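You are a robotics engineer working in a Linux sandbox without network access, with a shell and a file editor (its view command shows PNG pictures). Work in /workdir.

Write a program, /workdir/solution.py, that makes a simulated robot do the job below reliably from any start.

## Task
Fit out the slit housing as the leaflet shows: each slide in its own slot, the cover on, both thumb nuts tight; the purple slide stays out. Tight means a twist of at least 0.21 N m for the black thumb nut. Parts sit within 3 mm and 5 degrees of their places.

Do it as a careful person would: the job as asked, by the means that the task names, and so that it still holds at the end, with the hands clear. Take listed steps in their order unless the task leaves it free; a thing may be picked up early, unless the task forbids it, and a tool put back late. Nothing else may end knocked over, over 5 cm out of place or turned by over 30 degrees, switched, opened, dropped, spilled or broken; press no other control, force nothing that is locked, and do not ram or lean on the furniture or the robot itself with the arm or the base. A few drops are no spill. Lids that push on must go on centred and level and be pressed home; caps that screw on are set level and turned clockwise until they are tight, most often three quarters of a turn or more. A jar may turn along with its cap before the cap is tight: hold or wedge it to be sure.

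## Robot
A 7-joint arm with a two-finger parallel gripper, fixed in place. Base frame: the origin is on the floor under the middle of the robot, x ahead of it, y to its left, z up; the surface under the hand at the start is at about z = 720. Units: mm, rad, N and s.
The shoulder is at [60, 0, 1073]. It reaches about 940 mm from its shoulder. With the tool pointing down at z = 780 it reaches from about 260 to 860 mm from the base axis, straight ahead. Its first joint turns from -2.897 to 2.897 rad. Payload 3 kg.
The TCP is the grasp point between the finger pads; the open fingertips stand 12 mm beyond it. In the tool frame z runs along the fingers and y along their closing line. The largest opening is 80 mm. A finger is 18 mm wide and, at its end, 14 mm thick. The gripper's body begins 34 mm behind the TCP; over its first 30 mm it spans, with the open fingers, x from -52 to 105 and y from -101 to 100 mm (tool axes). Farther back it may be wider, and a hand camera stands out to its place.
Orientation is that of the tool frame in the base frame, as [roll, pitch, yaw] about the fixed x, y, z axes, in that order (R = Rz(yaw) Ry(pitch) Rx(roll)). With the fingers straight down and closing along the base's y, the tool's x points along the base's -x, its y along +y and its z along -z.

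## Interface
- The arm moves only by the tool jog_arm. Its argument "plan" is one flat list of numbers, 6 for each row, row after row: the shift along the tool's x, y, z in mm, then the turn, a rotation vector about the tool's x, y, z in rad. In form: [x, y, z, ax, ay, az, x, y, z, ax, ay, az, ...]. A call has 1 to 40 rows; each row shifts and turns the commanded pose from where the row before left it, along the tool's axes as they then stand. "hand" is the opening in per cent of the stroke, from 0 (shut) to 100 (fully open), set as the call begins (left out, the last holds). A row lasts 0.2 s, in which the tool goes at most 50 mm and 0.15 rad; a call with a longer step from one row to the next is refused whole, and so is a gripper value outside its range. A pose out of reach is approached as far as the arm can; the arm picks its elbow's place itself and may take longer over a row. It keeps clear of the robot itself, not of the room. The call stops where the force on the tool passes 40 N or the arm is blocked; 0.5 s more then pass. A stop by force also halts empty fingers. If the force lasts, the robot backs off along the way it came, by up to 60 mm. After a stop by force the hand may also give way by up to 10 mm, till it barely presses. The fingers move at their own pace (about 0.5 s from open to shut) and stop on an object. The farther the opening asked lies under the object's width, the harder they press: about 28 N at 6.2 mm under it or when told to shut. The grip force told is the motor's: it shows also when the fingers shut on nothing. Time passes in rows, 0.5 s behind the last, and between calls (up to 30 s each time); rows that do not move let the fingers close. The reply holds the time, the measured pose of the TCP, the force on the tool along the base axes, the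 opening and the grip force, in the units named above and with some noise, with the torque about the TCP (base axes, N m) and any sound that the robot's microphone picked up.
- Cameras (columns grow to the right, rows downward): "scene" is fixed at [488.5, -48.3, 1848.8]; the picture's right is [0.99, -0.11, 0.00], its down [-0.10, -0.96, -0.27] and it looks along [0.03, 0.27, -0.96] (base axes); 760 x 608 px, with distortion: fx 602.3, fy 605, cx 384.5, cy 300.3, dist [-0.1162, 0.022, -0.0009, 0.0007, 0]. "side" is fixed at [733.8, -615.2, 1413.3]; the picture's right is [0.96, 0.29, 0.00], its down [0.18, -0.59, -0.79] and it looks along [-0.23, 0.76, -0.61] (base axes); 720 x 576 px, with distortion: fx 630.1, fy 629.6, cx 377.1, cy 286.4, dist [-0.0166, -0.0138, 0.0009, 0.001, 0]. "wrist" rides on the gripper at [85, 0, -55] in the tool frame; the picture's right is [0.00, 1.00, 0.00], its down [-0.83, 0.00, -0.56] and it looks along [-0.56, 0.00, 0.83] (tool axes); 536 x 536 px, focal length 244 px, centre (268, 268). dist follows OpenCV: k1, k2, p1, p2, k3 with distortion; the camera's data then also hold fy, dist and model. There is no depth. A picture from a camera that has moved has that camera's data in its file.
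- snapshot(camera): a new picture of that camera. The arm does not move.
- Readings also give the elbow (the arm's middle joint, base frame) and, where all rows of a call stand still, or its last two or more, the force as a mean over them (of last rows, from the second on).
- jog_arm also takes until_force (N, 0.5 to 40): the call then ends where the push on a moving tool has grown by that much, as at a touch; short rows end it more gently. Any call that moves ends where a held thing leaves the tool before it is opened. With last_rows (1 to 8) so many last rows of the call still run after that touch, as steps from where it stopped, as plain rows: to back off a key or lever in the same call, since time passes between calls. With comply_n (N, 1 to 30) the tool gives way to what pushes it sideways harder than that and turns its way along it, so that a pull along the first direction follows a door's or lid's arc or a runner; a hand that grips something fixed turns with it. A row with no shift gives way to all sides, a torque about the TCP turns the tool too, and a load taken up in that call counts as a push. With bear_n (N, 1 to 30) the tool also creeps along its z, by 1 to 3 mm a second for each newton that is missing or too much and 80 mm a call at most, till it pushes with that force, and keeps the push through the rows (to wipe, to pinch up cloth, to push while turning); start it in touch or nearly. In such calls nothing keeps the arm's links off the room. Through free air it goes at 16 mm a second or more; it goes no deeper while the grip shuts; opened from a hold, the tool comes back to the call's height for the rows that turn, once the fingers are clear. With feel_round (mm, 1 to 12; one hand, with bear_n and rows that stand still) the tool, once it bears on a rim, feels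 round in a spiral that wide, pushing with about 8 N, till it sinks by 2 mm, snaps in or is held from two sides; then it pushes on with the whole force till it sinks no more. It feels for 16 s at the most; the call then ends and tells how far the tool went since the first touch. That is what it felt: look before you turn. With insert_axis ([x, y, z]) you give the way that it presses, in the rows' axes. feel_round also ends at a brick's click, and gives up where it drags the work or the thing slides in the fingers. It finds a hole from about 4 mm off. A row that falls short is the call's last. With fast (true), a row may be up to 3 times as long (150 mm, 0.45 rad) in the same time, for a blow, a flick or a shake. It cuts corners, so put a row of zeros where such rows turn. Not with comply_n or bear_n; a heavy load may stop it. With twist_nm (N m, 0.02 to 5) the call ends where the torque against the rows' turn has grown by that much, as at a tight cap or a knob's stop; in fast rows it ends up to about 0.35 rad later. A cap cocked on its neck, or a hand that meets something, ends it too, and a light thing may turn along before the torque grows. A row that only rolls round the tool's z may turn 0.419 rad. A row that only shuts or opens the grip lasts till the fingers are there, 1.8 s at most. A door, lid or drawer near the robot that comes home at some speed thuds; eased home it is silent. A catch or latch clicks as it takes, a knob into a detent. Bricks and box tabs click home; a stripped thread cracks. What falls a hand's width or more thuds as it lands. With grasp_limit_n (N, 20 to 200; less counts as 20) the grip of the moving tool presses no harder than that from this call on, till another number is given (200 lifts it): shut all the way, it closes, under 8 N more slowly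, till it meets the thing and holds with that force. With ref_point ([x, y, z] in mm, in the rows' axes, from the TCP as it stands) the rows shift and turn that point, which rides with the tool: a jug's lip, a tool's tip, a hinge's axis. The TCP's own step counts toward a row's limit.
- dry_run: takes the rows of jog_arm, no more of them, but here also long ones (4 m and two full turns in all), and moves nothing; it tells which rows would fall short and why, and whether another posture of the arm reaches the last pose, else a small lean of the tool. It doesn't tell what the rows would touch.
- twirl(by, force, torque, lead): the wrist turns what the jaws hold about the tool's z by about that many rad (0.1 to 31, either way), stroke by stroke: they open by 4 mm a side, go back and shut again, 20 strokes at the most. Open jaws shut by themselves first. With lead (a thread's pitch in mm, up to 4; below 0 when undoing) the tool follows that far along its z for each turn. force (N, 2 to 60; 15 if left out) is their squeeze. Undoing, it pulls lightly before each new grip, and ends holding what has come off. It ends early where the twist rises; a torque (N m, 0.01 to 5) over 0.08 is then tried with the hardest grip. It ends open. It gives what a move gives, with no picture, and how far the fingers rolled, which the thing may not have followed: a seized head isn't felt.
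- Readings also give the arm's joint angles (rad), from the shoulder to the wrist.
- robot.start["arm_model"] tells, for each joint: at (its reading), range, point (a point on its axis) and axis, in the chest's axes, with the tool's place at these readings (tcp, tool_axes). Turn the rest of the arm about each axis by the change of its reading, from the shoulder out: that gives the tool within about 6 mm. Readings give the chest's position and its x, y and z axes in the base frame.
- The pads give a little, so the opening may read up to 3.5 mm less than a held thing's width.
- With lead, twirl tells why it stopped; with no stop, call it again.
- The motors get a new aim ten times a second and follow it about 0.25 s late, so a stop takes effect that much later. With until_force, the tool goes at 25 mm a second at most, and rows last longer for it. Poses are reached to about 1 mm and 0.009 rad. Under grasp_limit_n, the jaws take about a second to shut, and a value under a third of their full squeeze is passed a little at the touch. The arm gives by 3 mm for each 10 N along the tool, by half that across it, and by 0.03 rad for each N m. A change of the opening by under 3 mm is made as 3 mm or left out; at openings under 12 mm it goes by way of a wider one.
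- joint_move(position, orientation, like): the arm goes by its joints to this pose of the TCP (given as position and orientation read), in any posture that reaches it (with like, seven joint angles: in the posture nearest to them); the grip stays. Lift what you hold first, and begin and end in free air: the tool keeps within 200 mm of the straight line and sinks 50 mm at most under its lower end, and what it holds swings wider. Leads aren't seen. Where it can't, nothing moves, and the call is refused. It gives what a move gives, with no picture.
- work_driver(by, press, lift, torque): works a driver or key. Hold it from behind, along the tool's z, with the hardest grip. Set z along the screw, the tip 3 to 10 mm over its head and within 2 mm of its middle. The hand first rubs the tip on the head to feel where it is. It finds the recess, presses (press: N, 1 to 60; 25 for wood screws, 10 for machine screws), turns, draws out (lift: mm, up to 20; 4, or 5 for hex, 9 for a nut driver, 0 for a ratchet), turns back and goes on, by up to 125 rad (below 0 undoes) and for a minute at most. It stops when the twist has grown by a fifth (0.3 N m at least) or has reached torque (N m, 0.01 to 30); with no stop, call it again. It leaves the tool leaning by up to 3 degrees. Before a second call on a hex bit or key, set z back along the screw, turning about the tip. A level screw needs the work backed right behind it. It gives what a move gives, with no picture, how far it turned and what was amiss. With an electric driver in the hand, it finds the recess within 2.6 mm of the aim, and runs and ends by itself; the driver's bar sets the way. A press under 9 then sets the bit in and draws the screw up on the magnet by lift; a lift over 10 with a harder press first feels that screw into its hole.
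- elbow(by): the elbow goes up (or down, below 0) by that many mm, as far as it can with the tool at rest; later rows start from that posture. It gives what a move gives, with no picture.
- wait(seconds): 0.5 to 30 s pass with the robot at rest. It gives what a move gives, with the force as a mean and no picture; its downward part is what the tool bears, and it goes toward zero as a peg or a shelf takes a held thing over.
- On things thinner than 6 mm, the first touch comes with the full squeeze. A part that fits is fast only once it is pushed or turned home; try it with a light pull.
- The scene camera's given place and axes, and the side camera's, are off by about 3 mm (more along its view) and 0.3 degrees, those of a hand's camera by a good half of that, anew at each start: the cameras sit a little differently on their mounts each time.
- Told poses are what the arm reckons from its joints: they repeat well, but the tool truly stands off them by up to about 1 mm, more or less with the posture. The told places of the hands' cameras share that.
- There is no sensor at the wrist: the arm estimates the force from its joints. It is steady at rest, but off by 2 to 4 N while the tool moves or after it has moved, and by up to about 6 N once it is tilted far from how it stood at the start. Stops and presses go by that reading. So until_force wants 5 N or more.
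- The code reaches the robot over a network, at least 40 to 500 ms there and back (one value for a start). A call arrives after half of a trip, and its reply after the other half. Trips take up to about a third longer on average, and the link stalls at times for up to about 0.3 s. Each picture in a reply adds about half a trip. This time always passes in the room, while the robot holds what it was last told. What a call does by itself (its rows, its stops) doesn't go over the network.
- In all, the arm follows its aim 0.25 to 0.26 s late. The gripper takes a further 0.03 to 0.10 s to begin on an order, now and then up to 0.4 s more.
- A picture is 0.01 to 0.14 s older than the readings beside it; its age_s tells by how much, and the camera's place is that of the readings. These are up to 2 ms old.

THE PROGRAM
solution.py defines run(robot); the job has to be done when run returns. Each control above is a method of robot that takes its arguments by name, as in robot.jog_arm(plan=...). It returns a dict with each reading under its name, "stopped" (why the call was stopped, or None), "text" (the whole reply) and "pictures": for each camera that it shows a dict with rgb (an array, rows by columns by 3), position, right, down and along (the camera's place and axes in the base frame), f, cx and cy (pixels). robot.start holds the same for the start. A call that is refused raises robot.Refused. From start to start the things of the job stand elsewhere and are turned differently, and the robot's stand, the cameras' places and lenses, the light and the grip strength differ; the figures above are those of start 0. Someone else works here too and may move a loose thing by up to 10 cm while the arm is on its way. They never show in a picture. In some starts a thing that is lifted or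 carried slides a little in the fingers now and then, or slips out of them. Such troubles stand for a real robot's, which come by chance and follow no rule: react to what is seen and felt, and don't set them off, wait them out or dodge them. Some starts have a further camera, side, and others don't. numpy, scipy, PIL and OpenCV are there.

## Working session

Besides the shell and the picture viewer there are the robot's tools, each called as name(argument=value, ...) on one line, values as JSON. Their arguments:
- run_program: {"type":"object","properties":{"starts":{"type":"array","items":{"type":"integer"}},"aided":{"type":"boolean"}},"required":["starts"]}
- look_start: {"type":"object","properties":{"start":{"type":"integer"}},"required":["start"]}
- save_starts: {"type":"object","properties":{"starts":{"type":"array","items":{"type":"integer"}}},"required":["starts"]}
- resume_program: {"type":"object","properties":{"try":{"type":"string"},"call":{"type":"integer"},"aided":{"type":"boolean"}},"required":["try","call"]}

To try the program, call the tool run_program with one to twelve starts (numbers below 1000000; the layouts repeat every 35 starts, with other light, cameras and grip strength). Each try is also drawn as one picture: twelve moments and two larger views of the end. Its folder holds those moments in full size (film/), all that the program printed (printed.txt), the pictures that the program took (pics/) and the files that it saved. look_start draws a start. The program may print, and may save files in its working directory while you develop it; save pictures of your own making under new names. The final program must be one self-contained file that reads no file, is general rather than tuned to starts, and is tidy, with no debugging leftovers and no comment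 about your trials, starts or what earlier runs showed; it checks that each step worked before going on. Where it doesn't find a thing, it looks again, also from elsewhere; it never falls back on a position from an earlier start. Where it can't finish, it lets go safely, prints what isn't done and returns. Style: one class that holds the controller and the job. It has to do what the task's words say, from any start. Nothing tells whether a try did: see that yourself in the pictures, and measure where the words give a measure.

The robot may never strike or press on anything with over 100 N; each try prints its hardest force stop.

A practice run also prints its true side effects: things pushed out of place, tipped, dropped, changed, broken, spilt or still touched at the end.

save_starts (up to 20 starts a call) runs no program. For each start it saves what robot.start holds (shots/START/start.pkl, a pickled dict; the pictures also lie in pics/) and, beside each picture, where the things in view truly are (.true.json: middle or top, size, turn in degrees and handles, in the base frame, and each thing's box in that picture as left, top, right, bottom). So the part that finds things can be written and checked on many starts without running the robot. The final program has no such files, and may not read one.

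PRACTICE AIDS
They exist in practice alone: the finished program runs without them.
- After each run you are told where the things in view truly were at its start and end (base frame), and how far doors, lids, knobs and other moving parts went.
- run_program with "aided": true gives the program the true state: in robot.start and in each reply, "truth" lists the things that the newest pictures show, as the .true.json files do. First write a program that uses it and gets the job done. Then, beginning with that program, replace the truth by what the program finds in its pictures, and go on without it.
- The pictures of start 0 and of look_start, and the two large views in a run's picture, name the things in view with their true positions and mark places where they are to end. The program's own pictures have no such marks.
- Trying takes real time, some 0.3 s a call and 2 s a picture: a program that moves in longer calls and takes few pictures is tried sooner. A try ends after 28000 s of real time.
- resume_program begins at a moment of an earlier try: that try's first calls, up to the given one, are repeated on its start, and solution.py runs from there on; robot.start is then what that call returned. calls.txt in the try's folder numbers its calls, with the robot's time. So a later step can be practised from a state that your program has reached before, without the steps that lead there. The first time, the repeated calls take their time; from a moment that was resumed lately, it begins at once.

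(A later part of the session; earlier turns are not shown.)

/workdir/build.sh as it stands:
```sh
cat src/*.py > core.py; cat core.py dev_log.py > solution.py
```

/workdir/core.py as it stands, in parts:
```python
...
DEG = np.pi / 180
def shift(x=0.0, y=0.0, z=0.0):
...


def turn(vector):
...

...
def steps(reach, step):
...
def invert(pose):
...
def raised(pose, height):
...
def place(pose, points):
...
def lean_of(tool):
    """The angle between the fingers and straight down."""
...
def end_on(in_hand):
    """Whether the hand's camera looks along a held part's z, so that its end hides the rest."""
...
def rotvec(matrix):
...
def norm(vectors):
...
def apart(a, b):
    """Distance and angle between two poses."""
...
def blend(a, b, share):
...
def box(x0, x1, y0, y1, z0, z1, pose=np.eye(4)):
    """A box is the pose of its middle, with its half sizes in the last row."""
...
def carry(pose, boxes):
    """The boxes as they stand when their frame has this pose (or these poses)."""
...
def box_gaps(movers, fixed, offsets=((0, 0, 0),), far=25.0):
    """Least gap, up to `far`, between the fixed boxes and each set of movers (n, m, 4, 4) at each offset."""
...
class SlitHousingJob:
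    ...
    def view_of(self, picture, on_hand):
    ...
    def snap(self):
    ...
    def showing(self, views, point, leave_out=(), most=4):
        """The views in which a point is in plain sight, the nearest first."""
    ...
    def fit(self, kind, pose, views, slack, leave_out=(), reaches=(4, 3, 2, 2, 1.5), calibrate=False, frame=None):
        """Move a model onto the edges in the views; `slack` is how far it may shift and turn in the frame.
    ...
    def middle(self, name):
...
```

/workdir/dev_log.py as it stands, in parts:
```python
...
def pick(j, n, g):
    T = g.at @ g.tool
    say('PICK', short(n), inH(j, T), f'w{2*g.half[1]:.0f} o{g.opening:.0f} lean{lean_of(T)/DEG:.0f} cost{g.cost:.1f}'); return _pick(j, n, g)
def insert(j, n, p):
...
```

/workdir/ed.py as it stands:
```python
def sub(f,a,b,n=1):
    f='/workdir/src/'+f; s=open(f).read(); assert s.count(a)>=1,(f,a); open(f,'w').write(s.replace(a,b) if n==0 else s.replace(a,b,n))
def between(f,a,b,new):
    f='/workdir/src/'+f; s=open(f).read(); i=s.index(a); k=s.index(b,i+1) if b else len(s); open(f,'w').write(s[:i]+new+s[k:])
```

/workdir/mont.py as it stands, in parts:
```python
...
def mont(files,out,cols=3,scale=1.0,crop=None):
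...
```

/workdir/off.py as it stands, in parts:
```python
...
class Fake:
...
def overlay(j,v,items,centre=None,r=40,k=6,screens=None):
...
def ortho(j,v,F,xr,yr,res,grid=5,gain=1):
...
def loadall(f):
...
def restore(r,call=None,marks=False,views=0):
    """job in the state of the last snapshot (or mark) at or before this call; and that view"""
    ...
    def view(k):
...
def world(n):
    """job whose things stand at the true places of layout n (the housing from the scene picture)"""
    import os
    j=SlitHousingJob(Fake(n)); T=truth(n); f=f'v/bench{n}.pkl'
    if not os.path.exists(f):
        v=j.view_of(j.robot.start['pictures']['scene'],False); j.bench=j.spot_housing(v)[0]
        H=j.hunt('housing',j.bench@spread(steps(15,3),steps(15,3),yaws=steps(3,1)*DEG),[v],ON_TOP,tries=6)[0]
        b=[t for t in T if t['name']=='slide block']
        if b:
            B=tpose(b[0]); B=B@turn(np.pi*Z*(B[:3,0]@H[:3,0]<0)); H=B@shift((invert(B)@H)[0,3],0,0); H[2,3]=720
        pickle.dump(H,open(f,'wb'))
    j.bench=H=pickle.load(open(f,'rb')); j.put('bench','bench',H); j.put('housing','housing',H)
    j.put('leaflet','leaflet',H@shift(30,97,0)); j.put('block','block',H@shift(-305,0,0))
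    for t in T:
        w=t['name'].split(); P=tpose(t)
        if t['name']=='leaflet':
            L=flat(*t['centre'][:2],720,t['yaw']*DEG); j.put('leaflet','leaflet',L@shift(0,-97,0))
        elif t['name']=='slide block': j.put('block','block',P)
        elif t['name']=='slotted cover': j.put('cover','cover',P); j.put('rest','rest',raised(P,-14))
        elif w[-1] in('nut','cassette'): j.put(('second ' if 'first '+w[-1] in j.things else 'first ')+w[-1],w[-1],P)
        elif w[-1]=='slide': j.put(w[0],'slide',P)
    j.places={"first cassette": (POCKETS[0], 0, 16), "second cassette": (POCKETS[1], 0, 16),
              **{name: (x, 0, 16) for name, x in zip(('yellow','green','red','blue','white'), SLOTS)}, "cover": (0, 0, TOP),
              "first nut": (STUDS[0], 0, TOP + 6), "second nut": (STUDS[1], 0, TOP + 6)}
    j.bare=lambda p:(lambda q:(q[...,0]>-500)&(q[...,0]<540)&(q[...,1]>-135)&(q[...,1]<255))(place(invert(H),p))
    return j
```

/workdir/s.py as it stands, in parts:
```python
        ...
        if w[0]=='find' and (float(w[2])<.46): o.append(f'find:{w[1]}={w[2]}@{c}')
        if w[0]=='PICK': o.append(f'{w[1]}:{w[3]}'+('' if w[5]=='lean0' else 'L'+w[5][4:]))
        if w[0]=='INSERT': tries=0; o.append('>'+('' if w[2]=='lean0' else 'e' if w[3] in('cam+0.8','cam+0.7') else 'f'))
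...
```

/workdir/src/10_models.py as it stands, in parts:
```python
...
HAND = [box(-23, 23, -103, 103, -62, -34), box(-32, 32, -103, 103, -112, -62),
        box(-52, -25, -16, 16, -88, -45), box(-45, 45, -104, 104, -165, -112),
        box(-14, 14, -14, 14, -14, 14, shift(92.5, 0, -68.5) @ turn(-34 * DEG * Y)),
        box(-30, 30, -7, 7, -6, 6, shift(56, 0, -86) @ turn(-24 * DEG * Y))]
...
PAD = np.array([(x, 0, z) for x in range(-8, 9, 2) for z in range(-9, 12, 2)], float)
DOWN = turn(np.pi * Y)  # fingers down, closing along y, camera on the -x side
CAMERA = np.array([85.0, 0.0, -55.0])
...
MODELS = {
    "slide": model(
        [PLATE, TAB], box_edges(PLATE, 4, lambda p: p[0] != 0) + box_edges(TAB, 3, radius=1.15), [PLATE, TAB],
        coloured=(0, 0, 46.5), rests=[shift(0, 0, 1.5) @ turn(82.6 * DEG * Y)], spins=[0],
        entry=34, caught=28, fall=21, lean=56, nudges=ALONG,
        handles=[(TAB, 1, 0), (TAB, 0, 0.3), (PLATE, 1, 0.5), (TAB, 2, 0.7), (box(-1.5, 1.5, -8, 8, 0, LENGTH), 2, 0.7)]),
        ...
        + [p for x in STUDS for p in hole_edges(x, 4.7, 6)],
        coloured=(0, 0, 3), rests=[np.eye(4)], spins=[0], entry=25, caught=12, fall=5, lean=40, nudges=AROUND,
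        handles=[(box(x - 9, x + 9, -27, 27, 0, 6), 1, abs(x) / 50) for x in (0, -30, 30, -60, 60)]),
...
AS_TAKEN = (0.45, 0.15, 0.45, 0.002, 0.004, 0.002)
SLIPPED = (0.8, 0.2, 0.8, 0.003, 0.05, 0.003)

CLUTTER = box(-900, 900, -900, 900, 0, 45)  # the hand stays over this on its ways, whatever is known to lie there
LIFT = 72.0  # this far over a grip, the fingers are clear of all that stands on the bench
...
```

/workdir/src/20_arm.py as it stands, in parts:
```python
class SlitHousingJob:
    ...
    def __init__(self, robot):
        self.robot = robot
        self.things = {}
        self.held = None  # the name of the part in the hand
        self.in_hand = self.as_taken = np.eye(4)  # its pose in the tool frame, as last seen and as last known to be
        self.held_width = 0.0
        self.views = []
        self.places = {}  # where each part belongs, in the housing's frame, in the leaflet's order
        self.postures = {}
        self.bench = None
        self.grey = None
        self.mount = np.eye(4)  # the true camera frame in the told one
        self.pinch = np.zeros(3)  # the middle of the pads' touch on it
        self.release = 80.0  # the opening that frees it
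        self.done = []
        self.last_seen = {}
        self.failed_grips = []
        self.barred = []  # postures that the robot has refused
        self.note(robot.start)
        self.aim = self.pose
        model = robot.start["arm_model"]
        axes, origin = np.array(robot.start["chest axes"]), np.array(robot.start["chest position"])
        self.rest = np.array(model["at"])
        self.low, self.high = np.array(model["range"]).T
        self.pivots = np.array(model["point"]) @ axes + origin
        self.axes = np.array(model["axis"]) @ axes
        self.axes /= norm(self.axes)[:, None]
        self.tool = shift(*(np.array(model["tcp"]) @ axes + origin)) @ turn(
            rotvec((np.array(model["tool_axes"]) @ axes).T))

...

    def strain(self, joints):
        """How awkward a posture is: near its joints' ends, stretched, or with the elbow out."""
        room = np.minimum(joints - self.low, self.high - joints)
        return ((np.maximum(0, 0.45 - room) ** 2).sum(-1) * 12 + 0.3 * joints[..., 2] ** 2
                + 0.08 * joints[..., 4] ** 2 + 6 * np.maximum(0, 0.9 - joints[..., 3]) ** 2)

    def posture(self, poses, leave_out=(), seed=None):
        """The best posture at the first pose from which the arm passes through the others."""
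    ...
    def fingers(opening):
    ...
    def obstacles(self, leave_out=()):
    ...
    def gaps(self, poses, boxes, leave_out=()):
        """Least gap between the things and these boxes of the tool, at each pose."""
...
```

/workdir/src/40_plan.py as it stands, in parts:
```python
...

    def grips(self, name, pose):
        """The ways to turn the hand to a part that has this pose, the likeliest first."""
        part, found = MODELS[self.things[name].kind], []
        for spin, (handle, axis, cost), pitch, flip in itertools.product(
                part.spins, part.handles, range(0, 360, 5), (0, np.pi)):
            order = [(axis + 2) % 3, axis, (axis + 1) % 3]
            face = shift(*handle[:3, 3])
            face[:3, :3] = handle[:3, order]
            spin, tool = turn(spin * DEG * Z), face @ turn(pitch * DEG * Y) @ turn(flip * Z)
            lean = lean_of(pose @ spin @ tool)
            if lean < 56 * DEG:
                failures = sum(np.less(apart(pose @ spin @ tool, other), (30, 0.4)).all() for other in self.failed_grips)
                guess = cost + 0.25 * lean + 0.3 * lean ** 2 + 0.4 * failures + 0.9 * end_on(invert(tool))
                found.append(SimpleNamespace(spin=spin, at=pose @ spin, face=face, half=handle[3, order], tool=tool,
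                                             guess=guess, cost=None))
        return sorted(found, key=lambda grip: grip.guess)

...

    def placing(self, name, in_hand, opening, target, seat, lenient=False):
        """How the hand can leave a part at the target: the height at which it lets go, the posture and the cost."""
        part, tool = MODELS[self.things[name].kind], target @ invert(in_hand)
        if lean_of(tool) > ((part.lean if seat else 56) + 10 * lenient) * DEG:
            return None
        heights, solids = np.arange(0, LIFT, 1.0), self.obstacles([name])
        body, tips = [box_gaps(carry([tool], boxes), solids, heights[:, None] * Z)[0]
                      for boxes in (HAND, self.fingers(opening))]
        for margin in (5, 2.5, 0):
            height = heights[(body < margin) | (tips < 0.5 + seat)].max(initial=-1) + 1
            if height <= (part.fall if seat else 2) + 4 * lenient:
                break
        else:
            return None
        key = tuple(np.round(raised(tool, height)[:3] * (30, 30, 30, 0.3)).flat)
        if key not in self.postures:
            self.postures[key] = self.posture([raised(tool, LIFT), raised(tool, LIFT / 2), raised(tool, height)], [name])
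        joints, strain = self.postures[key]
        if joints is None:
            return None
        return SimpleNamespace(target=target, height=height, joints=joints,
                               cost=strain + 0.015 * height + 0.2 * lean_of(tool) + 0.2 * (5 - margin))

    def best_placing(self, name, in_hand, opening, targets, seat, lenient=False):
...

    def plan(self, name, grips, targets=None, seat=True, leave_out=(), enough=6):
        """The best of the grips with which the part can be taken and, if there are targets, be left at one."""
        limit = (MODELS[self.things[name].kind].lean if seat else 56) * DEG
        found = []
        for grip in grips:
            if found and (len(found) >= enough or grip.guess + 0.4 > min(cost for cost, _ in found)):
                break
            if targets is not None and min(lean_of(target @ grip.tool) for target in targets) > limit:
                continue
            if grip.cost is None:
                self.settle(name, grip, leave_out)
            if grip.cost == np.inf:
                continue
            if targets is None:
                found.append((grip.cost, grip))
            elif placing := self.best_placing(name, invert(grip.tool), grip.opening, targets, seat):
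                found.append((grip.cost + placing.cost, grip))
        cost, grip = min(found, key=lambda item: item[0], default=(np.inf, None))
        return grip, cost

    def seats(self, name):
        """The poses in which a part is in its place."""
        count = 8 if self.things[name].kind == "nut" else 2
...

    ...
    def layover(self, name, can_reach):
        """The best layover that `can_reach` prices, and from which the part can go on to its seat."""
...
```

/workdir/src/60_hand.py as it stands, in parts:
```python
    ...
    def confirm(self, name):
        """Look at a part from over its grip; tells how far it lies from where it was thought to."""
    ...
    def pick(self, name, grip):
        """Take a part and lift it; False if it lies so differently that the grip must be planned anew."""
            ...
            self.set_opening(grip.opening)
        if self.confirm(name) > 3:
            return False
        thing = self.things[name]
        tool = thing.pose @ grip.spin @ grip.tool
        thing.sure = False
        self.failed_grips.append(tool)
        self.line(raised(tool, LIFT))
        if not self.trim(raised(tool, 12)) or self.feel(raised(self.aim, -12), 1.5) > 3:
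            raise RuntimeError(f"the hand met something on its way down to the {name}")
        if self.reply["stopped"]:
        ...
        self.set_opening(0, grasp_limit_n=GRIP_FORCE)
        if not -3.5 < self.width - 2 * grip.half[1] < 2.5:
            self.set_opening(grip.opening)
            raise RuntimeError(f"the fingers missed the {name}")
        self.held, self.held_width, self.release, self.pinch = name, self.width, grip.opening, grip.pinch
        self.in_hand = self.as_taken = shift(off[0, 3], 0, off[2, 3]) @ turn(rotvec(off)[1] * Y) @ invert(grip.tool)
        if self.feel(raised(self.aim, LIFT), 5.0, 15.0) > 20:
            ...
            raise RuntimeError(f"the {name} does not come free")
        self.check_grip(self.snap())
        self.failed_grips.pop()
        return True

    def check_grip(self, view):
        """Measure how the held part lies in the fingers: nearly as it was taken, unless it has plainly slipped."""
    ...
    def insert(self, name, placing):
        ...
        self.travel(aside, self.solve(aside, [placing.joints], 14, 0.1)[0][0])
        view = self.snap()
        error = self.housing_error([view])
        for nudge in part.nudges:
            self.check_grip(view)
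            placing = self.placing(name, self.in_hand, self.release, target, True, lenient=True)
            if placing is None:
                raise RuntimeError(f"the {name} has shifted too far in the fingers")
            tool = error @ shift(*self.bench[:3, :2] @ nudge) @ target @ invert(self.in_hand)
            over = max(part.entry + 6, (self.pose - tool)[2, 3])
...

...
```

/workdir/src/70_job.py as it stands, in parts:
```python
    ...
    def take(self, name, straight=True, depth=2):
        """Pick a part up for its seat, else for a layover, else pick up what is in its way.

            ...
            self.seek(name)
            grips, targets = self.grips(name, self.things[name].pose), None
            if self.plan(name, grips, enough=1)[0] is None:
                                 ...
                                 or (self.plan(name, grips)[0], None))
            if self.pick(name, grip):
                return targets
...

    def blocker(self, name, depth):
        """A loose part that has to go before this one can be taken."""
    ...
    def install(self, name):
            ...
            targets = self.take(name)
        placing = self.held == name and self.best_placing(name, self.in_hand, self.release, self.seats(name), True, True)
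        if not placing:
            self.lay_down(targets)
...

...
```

```bash
cd /workdir && export OMP_NUM_THREADS=1 OPENBLAS_NUM_THREADS=1 && python3 - <<'E'
from ed import *
between('40_plan.py','    def grips(','    def placing','''    def grips(self, name, pose, slants=((0, 0),)):
        """The ways to turn the hand to a part that has this pose, the likeliest first.

        At a slant (a skew about the upright and a roll, in degrees) the jaws square the part up as they shut.
        """
        kind, found = self.things[name].kind, []
        part, pitches = MODELS[kind], np.arange(0, 360, 5 if len(slants) == 1 else 10) * DEG
        turns = np.array([turn(pitch * Y) @ turn(flip * Z) for pitch in pitches for flip in (0, np.pi)])
        for spin, (handle, axis, cost), (skew, roll) in itertools.product(part.spins, part.handles, np.array(slants) * DEG):
            order = [(axis + 2) % 3, axis, (axis + 1) % 3]
            face = shift(*handle[:3, 3])
            face[:3, :3] = handle[:3, order]
            square = pose @ turn(spin * DEG * Z)
            centre, along = shift(*(square @ face)[:3, 3]), np.cross((square @ face)[:3, 1], Z)
            if norm(along) < 0.5:
                continue
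            skewed, at = [centre @ turn(skew * Z) @ turn(angle * along / norm(along)) @ invert(centre) @ square
                          for angle in (0, roll)]
            if skew and np.diff(self.gaps([square, skewed], part.shape, [name, "bench"]).clip(None, 0)) < -1:
                continue
            tools = face @ turns
            for tool in tools[self.in_reach(at @ tools) & ((at @ tools)[:, 2, 2] < -np.cos(56 * DEG))]:
                lean = lean_of(at @ tool)
                failures = sum(np.less(apart(at @ tool, other), (30, 0.4)).all() for other in self.failed_grips)
                poor_sight = max(0, 55 - place(tool, CAMERA)[2]) / 40 if kind == "cover" else 0.9 * end_on(invert(tool))
                found.append(SimpleNamespace(
                    lying=square, at=at, face=face, half=handle[3, order], tool=tool, slant=abs(skew) + abs(roll), cost=None,
                    guess=cost + 0.25 * lean + 0.3 * lean ** 2 + 0.4 * failures + poor_sight + 2 * abs(skew) + 3 * abs(roll)))
        return sorted(found, key=lambda grip: grip.guess)

    def settle(self, name, grip, leave_out=()):
        """Find where the pads sit best on the handle, how wide to open, the arm's posture, and what the grip costs."""
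        grip.cost = np.inf
        thing, tool = self.things[name], grip.at @ grip.tool
        closing = tool[:3, 1]
        along = np.cross(closing, Z) / norm(np.cross(closing, Z))
        offsets = np.array([a * along + b * np.cross(along, closing) for a in steps(12, 2) for b in np.arange(-8, 24, 0.75)])
        pads = (PAD @ tool[:3, :3].T + offsets[:, None]) @ (grip.at @ grip.face)[:3, :3]
        touch = np.clip((grip.half - abs(pads)) / 2 + 0.5, 0, 1)[..., ::2].prod(-1)
        enough = 4 * touch.sum(1) > 30
        offsets, touch, area = offsets[enough], touch[enough], 4 * touch[enough].sum(1)
        solids = self.obstacles([name, *leave_out])
        own = carry(grip.at, thing.shape + [box(-145, 145, -40, 40, -20, -2)] * (thing.kind == "cover"))
        body = box_gaps(carry([tool], HAND), np.concatenate([solids, own]), offsets)[0]
        if body.max() < 2:
            return
        options = []
        shut = box_gaps(carry([tool], self.fingers(2 * grip.half[1] + 3)), np.concatenate([solids, own]), offsets)[0]
        for play, extra in ((7, 0), (4.5, 0.15), (2.5, 0.5)):
            opening = 2 * (grip.half[1] + play + 9 * grip.slant)
            tips, itself = [box_gaps(carry([tool], self.fingers(opening)), boxes, offsets)[0]
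                            for boxes in (solids, carry(grip.lying, thing.shape))]
            cost = extra + 40 / area + 0.5 * np.exp(0.7 - tips) + 0.8 * np.exp((2 - body) / 3) + 0.01 * abs(offsets @ along)
            cost[(np.min([tips, shut, itself], 0) < 0.7) | (body < 2)] = np.inf
            options.append((cost.min(), opening, cost.argmin()))
        cost, grip.opening, best = min(options)
        if cost == np.inf:
            return
        tool, grip.pinch = shift(*offsets[best]) @ tool, np.average(PAD, 0, touch[best])
        rises = np.arange(3, LIFT, 4)[:, None] * Z
        if (box_gaps(carry([tool], HAND + self.fingers(grip.opening)), solids, rises).min() < 0.7
                or box_gaps(carry([grip.at], thing.shape), self.obstacles([name, "housing", "block", "bench", *leave_out]),
                            rises[1:]).min() < -2.5):
            return
        grip.tool = invert(grip.at) @ tool
        grip.joints, strain = self.posture([raised(tool, LIFT), raised(tool, LIFT / 2), tool], [name])
        grip.cost = grip.guess + cost + strain

''')
sub('20_arm.py','''    def strain(''','''    def in_reach(self, poses):
        """Whether the stretched arm would be long enough for these poses of the tool."""
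        wrist, shoulder = place(invert(self.tool), self.pivots[5]), self.pivots[1] - poses[:, :3, 3]
        local = np.einsum("ni,nij->nj", shoulder, poses[:, :3, :3])
        span = norm(self.pivots[3] - self.pivots[1]) + norm(self.pivots[5] - self.pivots[3])
        return np.hypot(norm(local[:, :2]) - norm(wrist[:2]), local[:, 2] - wrist[2]) < span + 5

    def strain(''')
sub('10_models.py','''CLUTTER =''','''SLANTS = [slant for slant in itertools.product((0, -12, 12, -24, 24), (0, -8, 8, -16, 16)) if any(slant)]
CLUTTER =''')
sub('60_hand.py','''        if self.confirm(name) > 3:
            return False
        thing = self.things[name]
        tool = thing.pose @ grip.spin @ grip.tool
''','''        thing = self.things[name]
        on_part = invert(thing.pose) @ grip.at @ grip.tool
        if self.confirm(name) > 3:
            return False
        tool = thing.pose @ on_part
''')
sub('60_hand.py','''        if not -3.5 < self.width - 2 * grip.half[1] < 2.5:''','''        if not -3.5 < self.width - 2 * grip.half[1] < 2.5 + 15 * grip.slant:''')
sub('60_hand.py','''        self.held, self.held_width, self.release, self.pinch = name, self.width, grip.opening, grip.pinch
''','''        self.held, self.release, self.pinch = name, grip.opening, grip.pinch
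        self.held_width = min(self.width, 2 * grip.half[1])
''')
E
sh build.sh; cat > t14.py <<'E'
from off import *
import sys,time
for n in map(int,sys.argv[1:]):
    j=world(n); o=[]; t0=time.time()
    for name in j.places:
        if name not in j.things: continue
        g,c=j.plan(name,j.grips(name,j.things[name].pose),enough=1); w=''
        if g is None: g,c=j.plan(name,j.grips(name,j.things[name].pose,SLANTS),enough=3); w=' WRY'
        if g is None or c>2.2 or w:
            if g: D=rotvec(g.at@invert(g.lying))/DEG
            o.append(f"| {name}{w} {'NOPICK' if g is None else '%.1f L%.0f w%.0f skew%.0f roll%.0f'%(c,lean_of(g.at@g.tool)/DEG,2*g.half[1],D[2],norm(D[:2]))}@{place(invert(j.bench),j.middle(name)).round(0).astype(int).tolist()}")
        j.things[name].pose=j.seats(name)[0]
    print(n,*o,'%.0fs'%(time.time()-t0),flush=True)
E
(python3 t14.py 4 8 10 16 17 7 11 24 > v/o1.txt 2>&1 &) ; python3 t14.py 20 21 27 28 30 33 > v/o2.txt 2>&1; sleep 5; cat v/o1.txt v/o2.txt
```

```text
4 | green WRY 3.3 L16 w16 skew24 roll16@[-256, 194, 7] 5s
8 | red WRY 3.5 L6 w59 skew-24 roll8@[61, 54, 13] | cover 3.8 L25 w54 skew-0 roll0@[360, 45, 17] 22s
20 | second cassette WRY 1.6 L34 w16 skew0 roll16@[-242, 248, 16] | cover 5.5 L45 w54 skew0 roll0@[350, 124, 17] 2s
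21 | second cassette WRY 0.6 L8 w12 skew0 roll8@[-245, 243, 16] | white 2.2 L3 w16 skew0 roll0@[-212, 60, 7] 1s
27 | blue WRY 2.0 L16 w16 skew-0 roll8@[-88, 54, 8] 5s
28 | yellow WRY 1.2 L9 w16 skew-0 roll8@[-230, 233, 7] | cover 2.3 L5 w54 skew0 roll0@[344, 106, 17] 2s
30 | white WRY 3.8 L23 w16 skew0 roll16@[-294, 248, 7] | cover 2.4 L15 w54 skew0 roll0@[341, 35, 17] 2s
33 | second cassette WRY NOPICK@[-214, 243, 16] | yellow 2.5 L32 w16 skew0 roll0@[-73, -79, 7] | white WRY NOPICK@[-439, 178, 7] 10s
```

```bash
cd /workdir && export OMP_NUM_THREADS=1 OPENBLAS_NUM_THREADS=1 && sleep 20; cat v/o1.txt; python3 - <<'E'
from off import *
ims=[]
for n,name in ((33,'second cassette'),(16,'red'),(17,'red')):
    j=world(n); v=j.view_of(j.robot.start['pictures']['scene'],False)
    im=ortho(j,v,j.bench,(-560,300),(-170,330),1.4,100); cv2.putText(im,str(n),(30,34),0,.7,(0,255,255)); ims.append(im)
    print(n,'robot',place(invert(j.bench),[60,0,0]),'leaflet',(invert(j.bench)@j.things['leaflet'].pose)[:3,3],{k:place(invert(j.bench),j.middle(k)).round(0).tolist() for k in j.places if k in j.things} if n==33 else '')
mont(ims,'v/a.png',2)
E
```

```text
4 | green WRY 3.3 L16 w16 skew24 roll16@[-256, 194, 7] 5s
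8 | red WRY 3.5 L6 w59 skew-24 roll8@[61, 54, 13] | cover 3.8 L25 w54 skew-0 roll0@[360, 45, 17] 22s
10 | green WRY 1.7 L37 w16 skew-24 roll0@[-225, 242, 7] 5s
16 | red WRY 2.1 L17 w16 skew-12 roll0@[8, -71, 7] | blue WRY 2.8 L12 w24 skew-12 roll0@[-263, 89, 7] | cover 3.8 L15 w54 skew-0 roll0@[286, 100, 17] 15s
17 | red WRY 1.9 L7 w16 skew-12 roll0@[-51, -67, 7] 4s
7 | cover 2.4 L25 w54 skew0 roll0@[363, -30, 17] 1s
11 | cover 3.5 L30 w54 skew0 roll0@[331, 19, 17] 2s
33 robot [ -79.85 -602.45 -720.  ] leaflet [30. 97.  0.] {'first cassette': [-247.0, 88.0, 16.0], 'second cassette': [-214.0, 243.0, 16.0], 'yellow': [-73.0, -79.0, 7.0], 'green': [-437.0, 9.0, 7.0], 'red': [-229.0, -84.0, 7.0], 'blue': [-370.0, -56.0, 7.0], 'white': [-439.0, 178.0, 7.0], 'cover': [376.0, 41.0, 17.0], 'first nut': [28.0, -70.0, 15.0], 'second nut': [151.0, -62.0, 15.0]}
16 robot [-196.31 -553.04 -720.  ] leaflet [-16.    75.69  -0.  ] 
17 robot [ -90.97 -503.04 -720.  ] leaflet [30. 97.  0.] 
```

View /workdir/v/a.png

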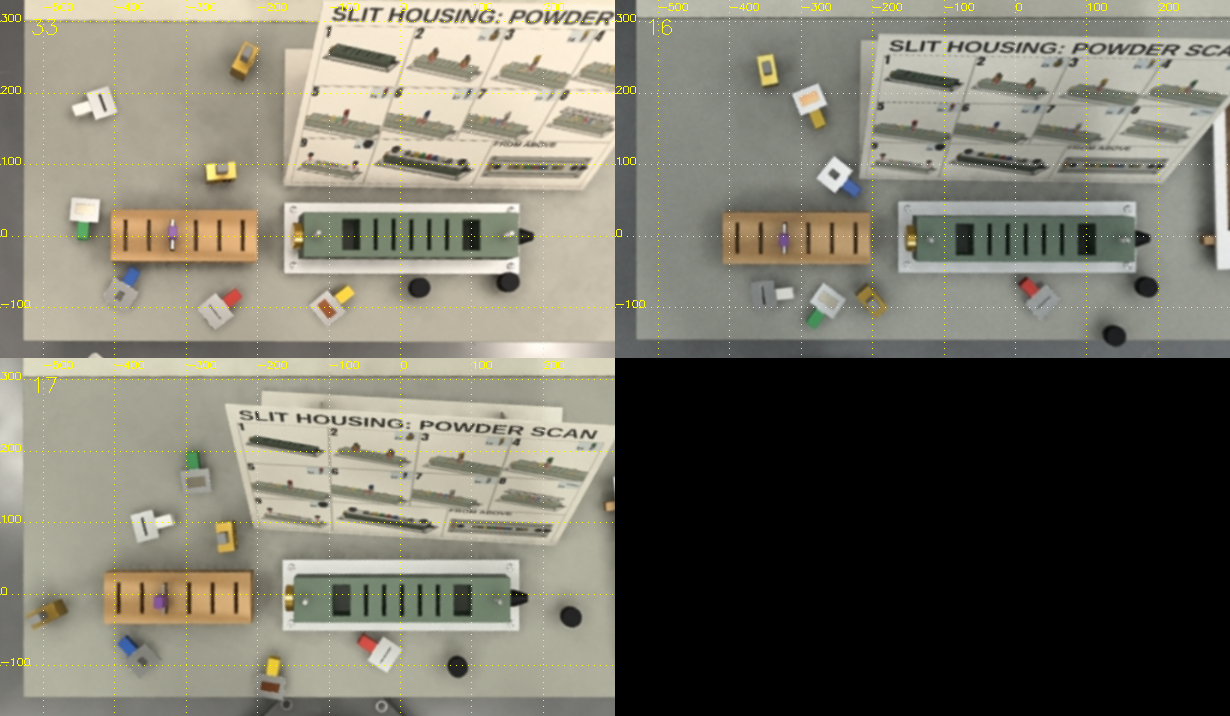

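```bash
cd /workdir && export OMP_NUM_THREADS=1 OPENBLAS_NUM_THREADS=1 && python3 - <<'E'
from ed import *
sub('10_models.py','itertools.product((0, -12, 12, -24, 24), (0, -8, 8, -16, 16))','itertools.product(range(-36, 37, 12), range(-24, 25, 8))')
sub('10_models.py','fall=5, lean=40','fall=5, lean=50')
sub('20_arm.py','''        self.release = 80.0  # the opening that frees it
''','''        self.release = 80.0  # the opening that frees it
        self.slant = 0.0  # at which it was taken
''')
sub('60_hand.py','''        self.held, self.release, self.pinch = name, grip.opening, grip.pinch
''','''        self.held, self.release, self.pinch, self.slant = name, grip.opening, grip.pinch, grip.slant
''')
sub('60_hand.py','''        self.check_grip(self.snap())
        self.failed_grips.pop()
''','''        view = self.snap()
        if grip.slant:  # the jaws may have squared the part up, or not
            guesses = [blend(self.as_taken, invert(grip.at @ grip.tool) @ grip.lying, share) for share in (0, 0.5, 1)]
            fits = [self.fit(thing.kind, view.tool @ guess, [view], ASKEW, reaches=(6, 4, 3, 2, 2)) for guess in guesses]
            self.as_taken = invert(view.tool) @ max(fits, key=lambda fit: fit[1])[0]
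        self.check_grip(view)
        self.failed_grips.pop()
''')
sub('10_models.py','''SLIPPED =''','''ASKEW = (0.5, 0.5, 0.5, 0.02, 0.02, 0.02)
SLIPPED =''')
between('70_job.py','            grips, targets = self.grips(','            if self.pick(','''            pose, targets = self.things[name].pose, None
            grips = self.grips(name, pose)
            best, cost = self.plan(name, grips, enough=2)
            if cost > 3 and name != "cover" or best is None:
                slanted, cheaper = self.plan(name, self.grips(name, pose, SLANTS), most=cost - 0.5)
                if slanted:
                    best, grips = slanted, [slanted]
            if best is None:
                return self.take(self.blocker(name, depth), False, depth - 1)
            grip = self.plan(name, grips, self.seats(name))[0] if straight and not best.slant else None
            if grip is None:
                grip, targets = (self.layover(name, lambda poses: self.plan(name, grips, poses, False, enough=2))
                                 or (best, None))
''')
sub('70_job.py','slanted, cheaper = self.plan(name, self.grips(name, pose, SLANTS), most=cost - 0.5)','slanted = self.plan(name, self.grips(name, pose, SLANTS), most=cost - 0.5)[0]')
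sub('70_job.py','''        placing = self.held == name and self.best_placing(name, self.in_hand, self.release, self.seats(name), True, True)
''','''        ready = self.held == name and not self.slant
        placing = ready and self.best_placing(name, self.in_hand, self.release, self.seats(name), True, lenient=True)
''')
between('40_plan.py','    def plan(','    def seats','''    def plan(self, name, grips, targets=None, seat=True, leave_out=(), enough=6, most=np.inf):
        """The best of the grips with which the part can be taken and, if there are targets, be left at one."""
        limit = (MODELS[self.things[name].kind].lean if seat else 56) * DEG
        best, count = None, 0
        for grip in grips:
            if count >= enough or grip.guess + 0.4 > most:
                break
            if targets is not None and min(lean_of(target @ grip.tool) for target in targets) > limit:
                continue
            if grip.cost is None:
                self.settle(name, grip, leave_out)
            cost = grip.cost
            if cost < np.inf and targets is not None:
                placing = self.best_placing(name, invert(grip.tool), grip.opening, targets, seat)
                cost += placing.cost if placing else np.inf
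            count += cost < np.inf
            if cost < most:
                best, most = grip, cost
        return best, most if best else np.inf

''')
sub('40_plan.py','''        heights, solids = np.arange(0, LIFT, 1.0), self.obstacles([name])
''','''        if not seat and self.gaps([target], part.shape, [name, "bench"])[0] < 6:
            return None
        heights, solids = np.arange(0, LIFT, 1.0), self.obstacles([name])
''')
E
sed -i "s/cost{g.cost:.1f}'); return _pick/cost{g.cost:.1f}', f'slant{g.slant\/DEG:.0f}'); return _pick/" dev_log.py
sed -i "s/+('' if w\[5\]=='lean0' else 'L'+w\[5\]\[4:\]))/+('' if w[5]=='lean0' else 'L'+w[5][4:])+('' if w[-1]=='slant0' or 'slant' not in t else 'S'+w[-1][5:]))/" s.py
sh build.sh; cat > t14.py <<'E'
from off import *
import sys,time
class Stop(Exception): pass
for n in map(int,sys.argv[1:]):
    j=world(n); o=[]; t0=time.time(); j.seek=lambda n:None; got=[]
    j.pick=lambda n,g: got.append((n,g)) or True
    for name in j.places:
        if name not in j.things: continue
        t1=time.time(); kind=j.things[name].kind
        if kind in('slide','cassette') and j.plan(name,j.grips(name,j.things[name].pose),enough=1)[1]<2.4: j.things[name].pose=j.seats(name)[0]; continue
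        try:
            tg=j.take(name); m,g=got[-1]; D=rotvec(g.at@invert(g.lying))/DEG
            if g.cost>2 or g.slant or tg: o.append(f"| {m} %.1f L%.0f w%.0f o%.0f"%(g.cost,lean_of(g.at@g.tool)/DEG,2*g.half[1],g.opening)+(' skew%.0f roll%.0f'%(D[2],norm(D[:2])) if g.slant else '')+(' v' if tg else '')+(' %.0fs'%(time.time()-t1) if time.time()-t1>15 else ''))
        except RuntimeError as e: o.append(f'| {e} %.0fs'%(time.time()-t1))
        j.things[name].pose=j.seats(name)[0]
    print(n,*o,flush=True)
E
(python3 t14.py $(seq 0 17) > v/o1.txt 2>&1 &) ; python3 t14.py $(seq 18 34) > v/o2.txt 2>&1; sleep 45; cat v/o1.txt v/o2.txt | grep "|\|Error"
```

```text
2 | blue 1.7 L33 w16 o38 skew-24 roll0 v
4 | green 3.3 L16 w16 o38 skew24 roll16 v
5 | white 1.8 L22 w16 o21 v
6 | red 2.6 L20 w40 o54 v | second nut 2.8 L30 w27 o41 v
7 | cover 2.1 L30 w54 o68 49s
8 | red 3.5 L6 w59 o83 skew-24 roll8 37s
10 | green 1.7 L37 w16 o38 skew-24 roll0 v
11 | cover 3.0 L35 w54 o68
20 | second cassette 1.6 L34 w16 o35 skew0 roll16 v | cover 2.5 L35 w54 o68
21 | second cassette 0.6 L8 w12 o29 skew0 roll8 v
23 | second nut 0.9 L5 w27 o41 v
24 | red 2.6 L7 w24 o38 v | cover 2.1 L20 w54 o68
26 | red 1.7 L7 w24 o38 v
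27 | blue 2.0 L16 w16 o33 skew-0 roll8 v 20s | second nut 0.6 L5 w27 o41 v
28 | yellow 1.2 L9 w16 o33 skew-0 roll8 v
30 | white 3.8 L23 w16 o30 skew0 roll16 v 16s
33 | there is no room to take the second cassette 12s | yellow 1.5 L7 w24 o38 v | white 3.9 L38 w16 o44 skew-36 roll8 v
34 | second nut 1.0 L20 w27 o41 v
```

```bash
cd /workdir && export OMP_NUM_THREADS=1 OPENBLAS_NUM_THREADS=1 && tail -3 v/o1.txt; cat > t13.py <<'E'
from off import *
import time
j=world(7)
for n in list(j.places)[:7]: j.things[n].pose=j.seats(n)[0]
G=j.grips('cover',j.things['cover'].pose); t=time.time(); g,c=j.plan('cover',G,j.seats('cover')); print(len(G),c,time.time()-t,sum(g.cost is not None for g in G))
for g in sorted([g for g in G if g.cost is not None and g.cost<9],key=lambda g:g.cost)[:8]:
    p=j.best_placing('cover',invert(g.tool),g.opening,j.seats('cover'),True)
    print('%.1f %.1f L%.0f'%(g.guess,g.cost,lean_of(g.at@g.tool)/DEG),g.tool[:3,3],g.tool[:3,2],'cam',place(g.tool,CAMERA)[2].round(),p and (p.height,p.cost))
j,v=restore('019_start8',240,marks=True)
t=time.time();G=j.grips('red',j.things['red'].pose,SLANTS); print(len(G),time.time()-t)
for g in G: j.settle('red',g)
print(time.time()-t)
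for g in sorted([g for g in G if g.cost<9],key=lambda g:g.cost)[:12]:
    D=rotvec(g.at@invert(g.lying))/DEG; T=invert(j.bench)@g.at@g.tool
    print('%.1f %.1f L%.0f w%.0f o%.0f skew%.0f roll%.0f'%(g.guess,g.cost,lean_of(g.at@g.tool)/DEG,2*g.half[1],g.opening,D[2],norm(D[:2])),T[:3,3],T[:3,1])
E
python3 t13.py
```

```text
14
15
16 | red 2.1 L17 w16 o34 skew-12 roll0 v | blue 2.8 L12 w24 o42 skew-12 roll0 v 27s
106 inf 3.1912648677825928 96
1.2 1.8 L0 [-62.     0.    12.25] [ 0. -0. -1.] cam 67.0 None
1.3 1.8 L5 [-62.    0.   11.5] [ 0.09  0.   -1.  ] cam 59.0 None
1.2 1.9 L5 [-62.    0.   11.5] [ 0.09  0.   -1.  ] cam 74.0 None
1.3 1.9 L10 [-62.     0.    12.25] [ 0.17 -0.   -0.98] cam 81.0 None
1.3 2.0 L15 [-62.   0.  13.] [ 0.26  0.   -0.97] cam 88.0 None
0.9 2.0 L40 [-32.     0.    13.75] [ 0.64 -0.   -0.77] cam 111.0 None
1.2 2.0 L0 [-62.     0.    12.25] [ 0. -0. -1.] cam 67.0 None
0.9 2.0 L35 [-34.     0.    13.75] [ 0.57 -0.   -0.82] cam 108.0 None
2592 0.12410593032836914
39.253498554229736
2.0 3.2 L5 w59 o83 skew-24 roll8 [78.65 66.07 19.91] [-0.98 -0.15  0.09]
2.4 3.6 L5 w59 o87 skew-36 roll8 [78.35 67.83 19.91] [-0.99  0.06  0.09]
2.8 3.8 L3 w59 o89 skew-36 roll16 [76.89 67.92 19.2 ] [-1.    0.06 -0.05]
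2.0 3.9 L11 w59 o83 skew-24 roll8 [78.65 66.07 19.91] [-0.98 -0.15  0.09]
2.4 4.0 L3 w59 o86 skew-24 roll16 [76.28 71.77 19.2 ] [-0.99 -0.15 -0.05]
2.4 4.0 L11 w59 o87 skew-36 roll8 [78.35 67.83 19.91] [-0.99  0.06  0.09]
2.8 4.2 L10 w59 o89 skew-36 roll16 [76.78 65.92 19.2 ] [-1.    0.06 -0.05]
```

```bash
cd /workdir && export OMP_NUM_THREADS=1 OPENBLAS_NUM_THREADS=1 && python3 - <<'E'
from ed import *
between('40_plan.py','            skewed, at = [','            tools = face','''            at = centre @ turn(skew * Z) @ turn(roll * along / norm(along)) @ invert(centre) @ square
''')
sub('40_plan.py','(np.min([tips, shut, itself], 0) < 0.7) | (body < 2)]','(np.min([tips, shut, itself], 0) < 0.7) | (body < 2) | (opening > 79)]')
sub('40_plan.py','''or box_gaps(carry([grip.at], thing.shape), self.obstacles([name, "housing", "block", "bench", *leave_out]),''','''or box_gaps(carry([grip.lying], thing.shape), self.obstacles([name, "housing", "block", *leave_out]),''')
sub('40_plan.py','the jaws square the part up as they shut.','the jaws pinch its corners or square it up.')
E
sh build.sh; cat > t15.py <<'E'
from off import *
j=world(7)
for n in list(j.places)[:7]: j.things[n].pose=j.seats(n)[0]
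for tg in j.seats('cover'):
    tool=tg@shift(-62,0,12.25)@DOWN
    for n in j.things:
        if n!='cover':
            s=carry(j.things[n].pose,j.things[n].shape); a,b=[box_gaps(carry([tool],B),s)[0,0] for B in (HAND,j.fingers(68))]
            if min(a,b)<8: print(n,a,b)
    print(j.posture([raised(tool,72),tool],['cover']), (invert(j.bench)@j.things['leaflet'].pose)[:3,3])
E
python3 t15.py; sed -i '2,7d' t13.py; sed -i '2,3d' t13.py; sed -i '1a import time' t13.py; head -4 t13.py
```

```text
housing 25.0 3.9999999999999574
leaflet -19.055361282235566 7.09432696787513
(array([ 0.67,  0.49,  0.01,  1.99, -0.01,  0.66,  1.31]), np.float64(0.00043645678525543213)) [53.06  4.74  0.  ]
housing 25.0 3.999999999999922
leaflet -45.03466419003941 -15.650423665788079
(array([ 0.51,  0.59, -0.02,  1.81,  0.02,  0.74, -2.03]), np.float64(0.00010964792851132226)) [53.06  4.74  0.  ]
from off import *
import time
t=time.time();G=j.grips('red',j.things['red'].pose,SLANTS); print(len(G),time.time()-t)
for g in G: j.settle('red',g)
```

```bash
cd /workdir && export OMP_NUM_THREADS=1 OPENBLAS_NUM_THREADS=1 && cat > t13.py <<'E'
from off import *
import time,sys
j,v=restore(sys.argv[1],int(sys.argv[2]),marks=True); j.barred=[]; name=sys.argv[3]
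t=time.time();G=j.grips(name,j.things[name].pose,SLANTS)
for g in G: j.settle(name,g)
print(len(G),time.time()-t)
for g in sorted([g for g in G if g.cost<9],key=lambda g:g.cost)[:6]:
    D=rotvec(g.at@invert(g.lying))/DEG; T=invert(j.bench)@g.at@g.tool
    print('%.1f %.1f L%.0f w%.0f o%.0f skew%.0f roll%.0f'%(g.guess,g.cost,lean_of(g.at@g.tool)/DEG,2*g.half[1],g.opening,D[2],norm(D[:2])),T[:3,3],T[:3,1],'q',g.joints)
E
(python3 t13.py 019_start4 170 green > v/o1.txt;  python3 t13.py 019_start10 140 green >> v/o1.txt) & python3 t13.py 019_start8 240 red; wait; cat v/o1.txt
```

```text
3078 48.02261257171631
1042 15.151216745376587
1.8 3.2 L16 w16 o38 skew24 roll16 [-254.61  187.48   22.21] [-0.16  0.95  0.28] q [ 1.49  1.16 -0.39  1.04  0.44  0.73  1.69]
1.4 3.6 L16 w16 o34 skew12 roll16 [-255.46  187.01   22.21] [0.04 0.96 0.28] q [ 1.64  1.27 -0.7   0.99  0.72  0.82  1.84]
2.2 3.7 L16 w16 o41 skew36 roll16 [-253.8   187.93   22.93] [-0.35  0.89  0.28] q [ 1.35  1.12 -0.18  1.05  0.27  0.7   1.52]
2.2 3.9 L18 w16 o41 skew36 roll16 [-253.8   187.93   22.93] [-0.35  0.89  0.28] q [ 1.47  1.16 -0.34  1.02  0.19  0.74  1.67]
0.9 4.1 L15 w16 o36 skew12 roll8 [-267.34  190.04   19.68] [0.04 0.99 0.14] q [ 1.41  1.25 -0.35  0.83  0.57  0.91  1.83]
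1.8 4.3 L18 w16 o38 skew24 roll16 [-254.58  187.28   22.93] [-0.16  0.95  0.28] q [ 1.61  1.27 -0.63  0.94  0.47  0.86  1.8 ]
2142 32.07647633552551
1.1 1.7 L37 w16 o38 skew-24 roll0 [-228.83  239.82   19.05] [ 0.39 -0.92  0.  ] q [ 1.12  1.15 -0.18  1.   -0.59  0.98 -1.37]
1.0 1.7 L27 w16 o38 skew-24 roll0 [-226.99  240.6    17.55] [ 0.39 -0.92  0.  ] q [ 1.07  1.15 -0.15  0.99 -0.41  0.96 -1.52]
1.2 2.0 L47 w16 o38 skew-24 roll0 [-228.83  239.82   18.3 ] [ 0.39 -0.92  0.  ] q [ 1.16  1.19 -0.21  0.99 -0.75  1.03 -1.25]
1.4 2.5 L7 w40 o62 skew-24 roll0 [-249.15  218.1    14.44] [ 0.39 -0.92  0.  ] q [ 0.95  1.08  0.01  1.07 -0.16  0.97 -1.72]
1.4 2.5 L7 w40 o62 skew-24 roll0 [-249.15  218.1    14.44] [-0.39  0.92 -0.  ] q [ 0.99  1.08 -0.05  1.07 -0.1   0.97  1.4 ]
0.9 2.6 L17 w16 o38 skew-24 roll0 [-234.36  237.49   22.05] [ 0.39 -0.92  0.  ] q [ 1.02  1.13 -0.1   0.97 -0.25  0.99 -1.65]
```

```bash
cd /workdir && export OMP_NUM_THREADS=1 OPENBLAS_NUM_THREADS=1 && cat > t15.py <<'E'
from off import *
j,v=restore('019_start8',240,marks=True); j.barred=[]; name='red'; thing=j.things[name]
for g in j.grips(name,thing.pose,[(s,r) for s in (-24,-36) for r in (-16,-8,0,8,16)]):
    tool=g.at@g.tool; T=invert(j.bench)@tool
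    if g.half[1]!=12 or lean_of(tool)>14*DEG: continue
    closing = tool[:3, 1]
    along = np.cross(closing, Z) / norm(np.cross(closing, Z))
    offsets = np.array([a * along + b * np.cross(along, closing) for a in steps(12, 2) for b in np.arange(-8, 24, 0.75)])
    pads = (PAD @ tool[:3, :3].T + offsets[:, None]) @ (g.at @ g.face)[:3, :3]
    touch = np.clip((g.half - abs(pads)) / 2 + 0.5, 0, 1)[..., ::2].prod(-1); area=4*touch.sum(1)
    solids=j.obstacles([name]); own=carry(g.at,thing.shape)
    body=box_gaps(carry([tool], HAND), np.concatenate([solids, own]), offsets)[0]
    shut=box_gaps(carry([tool], j.fingers(27)), np.concatenate([solids, own]), offsets)[0]
    o=2*(12+4.5+9*g.slant)
    tips,itself=[box_gaps(carry([tool], j.fingers(o)), b, offsets)[0] for b in (solids, carry(g.lying, thing.shape))]
    print(T[:3,1],T[:3,2],'area with',[round(area[m].max(initial=0)) for m in (body>2,shut>.7,tips>.7,itself>.7,(body>2)&(shut>.7)&(tips>.7)&(itself>.7))])
E
python3 t15.py | head -24
```

```text
[-0.96 -0.15  0.23] [-0.23 -0.05 -0.97] area with [192, 56, 164, 32, 32]
[ 0.96  0.15 -0.23] [-0.23 -0.05 -0.97] area with [0, 56, 164, 32, 0]
[-0.98 -0.15  0.09] [-0.09 -0.03 -1.  ] area with [192, 56, 192, 80, 56]
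[ 0.98  0.15 -0.09] [-0.09 -0.03 -1.  ] area with [0, 56, 192, 80, 0]
[-0.98 -0.15  0.09] [-0.12  0.15 -0.98] area with [147, 32, 191, 61, 32]
[ 0.98  0.15 -0.09] [-0.12  0.15 -0.98] area with [0, 32, 191, 61, 0]
[-0.98 -0.15  0.09] [-0.06 -0.2  -0.98] area with [183, 32, 190, 78, 32]
[ 0.98  0.15 -0.09] [-0.06 -0.2  -0.98] area with [0, 32, 190, 78, 0]
[-0.97  0.05  0.23] [-0.23  0.   -0.97] area with [181, 56, 124, 20, 19]
[ 0.97 -0.05 -0.23] [-0.23  0.   -0.97] area with [0, 56, 124, 20, 0]
[-0.99 -0.15 -0.05] [ 0.05 -0.   -1.  ] area with [128, 56, 164, 140, 56]
[0.99 0.15 0.05] [ 0.05 -0.   -1.  ] area with [0, 56, 164, 140, 0]
[-0.99  0.06  0.09] [-0.09 -0.01 -1.  ] area with [181, 56, 157, 68, 56]
[ 0.99 -0.06 -0.09] [-0.09 -0.01 -1.  ] area with [0, 56, 157, 68, 0]
[-0.99 -0.15 -0.05] [ 0.02  0.17 -0.99] area with [55, 32, 151, 115, 32]
[0.99 0.15 0.05] [ 0.02  0.17 -0.99] area with [0, 32, 151, 115, 0]
[-0.99  0.06  0.09] [-0.08  0.17 -0.98] area with [102, 32, 172, 55, 24]
[ 0.99 -0.06 -0.09] [-0.08  0.17 -0.98] area with [0, 32, 172, 55, 0]
[-0.99 -0.15 -0.05] [ 0.07 -0.18 -0.98] area with [181, 32, 174, 138, 32]
[0.99 0.15 0.05] [ 0.07 -0.18 -0.98] area with [0, 32, 174, 138, 0]
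[-0.99  0.06  0.09] [-0.1  -0.18 -0.98] area with [192, 32, 161, 78, 32]
[ 0.99 -0.06 -0.09] [-0.1  -0.18 -0.98] area with [0, 32, 161, 78, 0]
[-1.    0.06 -0.05] [ 0.05 -0.01 -1.  ] area with [192, 56, 192, 128, 56]
[ 1.   -0.06  0.05] [ 0.05 -0.01 -1.  ] area with [0, 56, 192, 128, 0]
```

```bash
cd /workdir && export OMP_NUM_THREADS=1 OPENBLAS_NUM_THREADS=1 && python3 - <<'E'
from ed import *
sub('40_plan.py','''                or box_gaps(carry([grip.lying], thing.shape), self.obstacles([name, "housing", "block", *leave_out]),
                            rises[1:]).min() < -2.5):''','''                or box_gaps(carry([grip.lying], thing.shape), loose, rises[1:]).min() < -2.5):''')
sub('40_plan.py','''        rises = np.arange(3, LIFT, 4)[:, None] * Z
''','''        rises, loose = np.arange(3, LIFT, 4)[:, None] * Z, self.obstacles([name, "housing", "block", "leaflet", *leave_out])
''')
E
sh build.sh; python3 t13.py 019_start8 240 red; cat > t16.py <<'E'
from off import *
r='019_start11'; S=loadall(f'runs/{r}/states.pkl'); cs=[s['call'] for s in S if s['call']>440]; ims=[]
for c in cs:
    j,v=restore(r,c); P=np.array([[607,497,741.]])
    if j.showing([v],P[0],['cover','second nut']) and len(ims)<8:
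        im=cv2.resize(overlay(j,v,[],None,k=1),(380,380)); cv2.putText(im,str(c),(3,14),0,.5,(0,255,255)); ims.append(im)
print(cs); mont(ims,'v/a.png',4)
E
python3 t16.py
```

```text
3078 46.98599100112915
1.3 1.9 L3 w16 o41 skew36 roll0 [62.92 58.71 24.75] [-0.93  0.36 -0.01] q [ 1.25  0.8  -0.02  1.54  0.01  0.86  0.02]
1.3 2.7 L13 w16 o41 skew36 roll0 [61.46 54.99 27.  ] [-0.93  0.36 -0.01] q [ 1.22  0.89  0.01  1.34 -0.02  1.15  0.04]
2.0 2.7 L5 w24 o48 skew-24 roll8 [64.38 58.87 27.69] [-0.98 -0.15  0.09] q [ 1.2   0.8   0.02  1.54  0.08  0.87 -0.57]
1.6 2.9 L13 w24 o46 skew-24 roll0 [66.69 59.23 28.82] [-0.96 -0.15  0.23] q [ 1.16  0.84  0.03  1.44  0.2   1.   -0.67]
2.2 3.2 L7 w16 o41 skew36 roll0 [65.78 66.18 25.5 ] [-0.93  0.36 -0.01] q [ 1.24  0.75 -0.01  1.67 -0.01  0.6   0.04]
2.4 3.3 L3 w24 o51 skew-24 roll16 [62.38 58.56 27.73] [-0.99 -0.15 -0.05] q [ 1.24  0.76 -0.    1.61 -0.06  0.75 -0.44]
[442, 445, 448, 452, 455, 458, 463, 466, 470, 476, 480, 484, 488, 494, 497, 500, 505, 508, 511, 516, 519, 522, 527, 530, 533, 538, 541, 544, 548]
```

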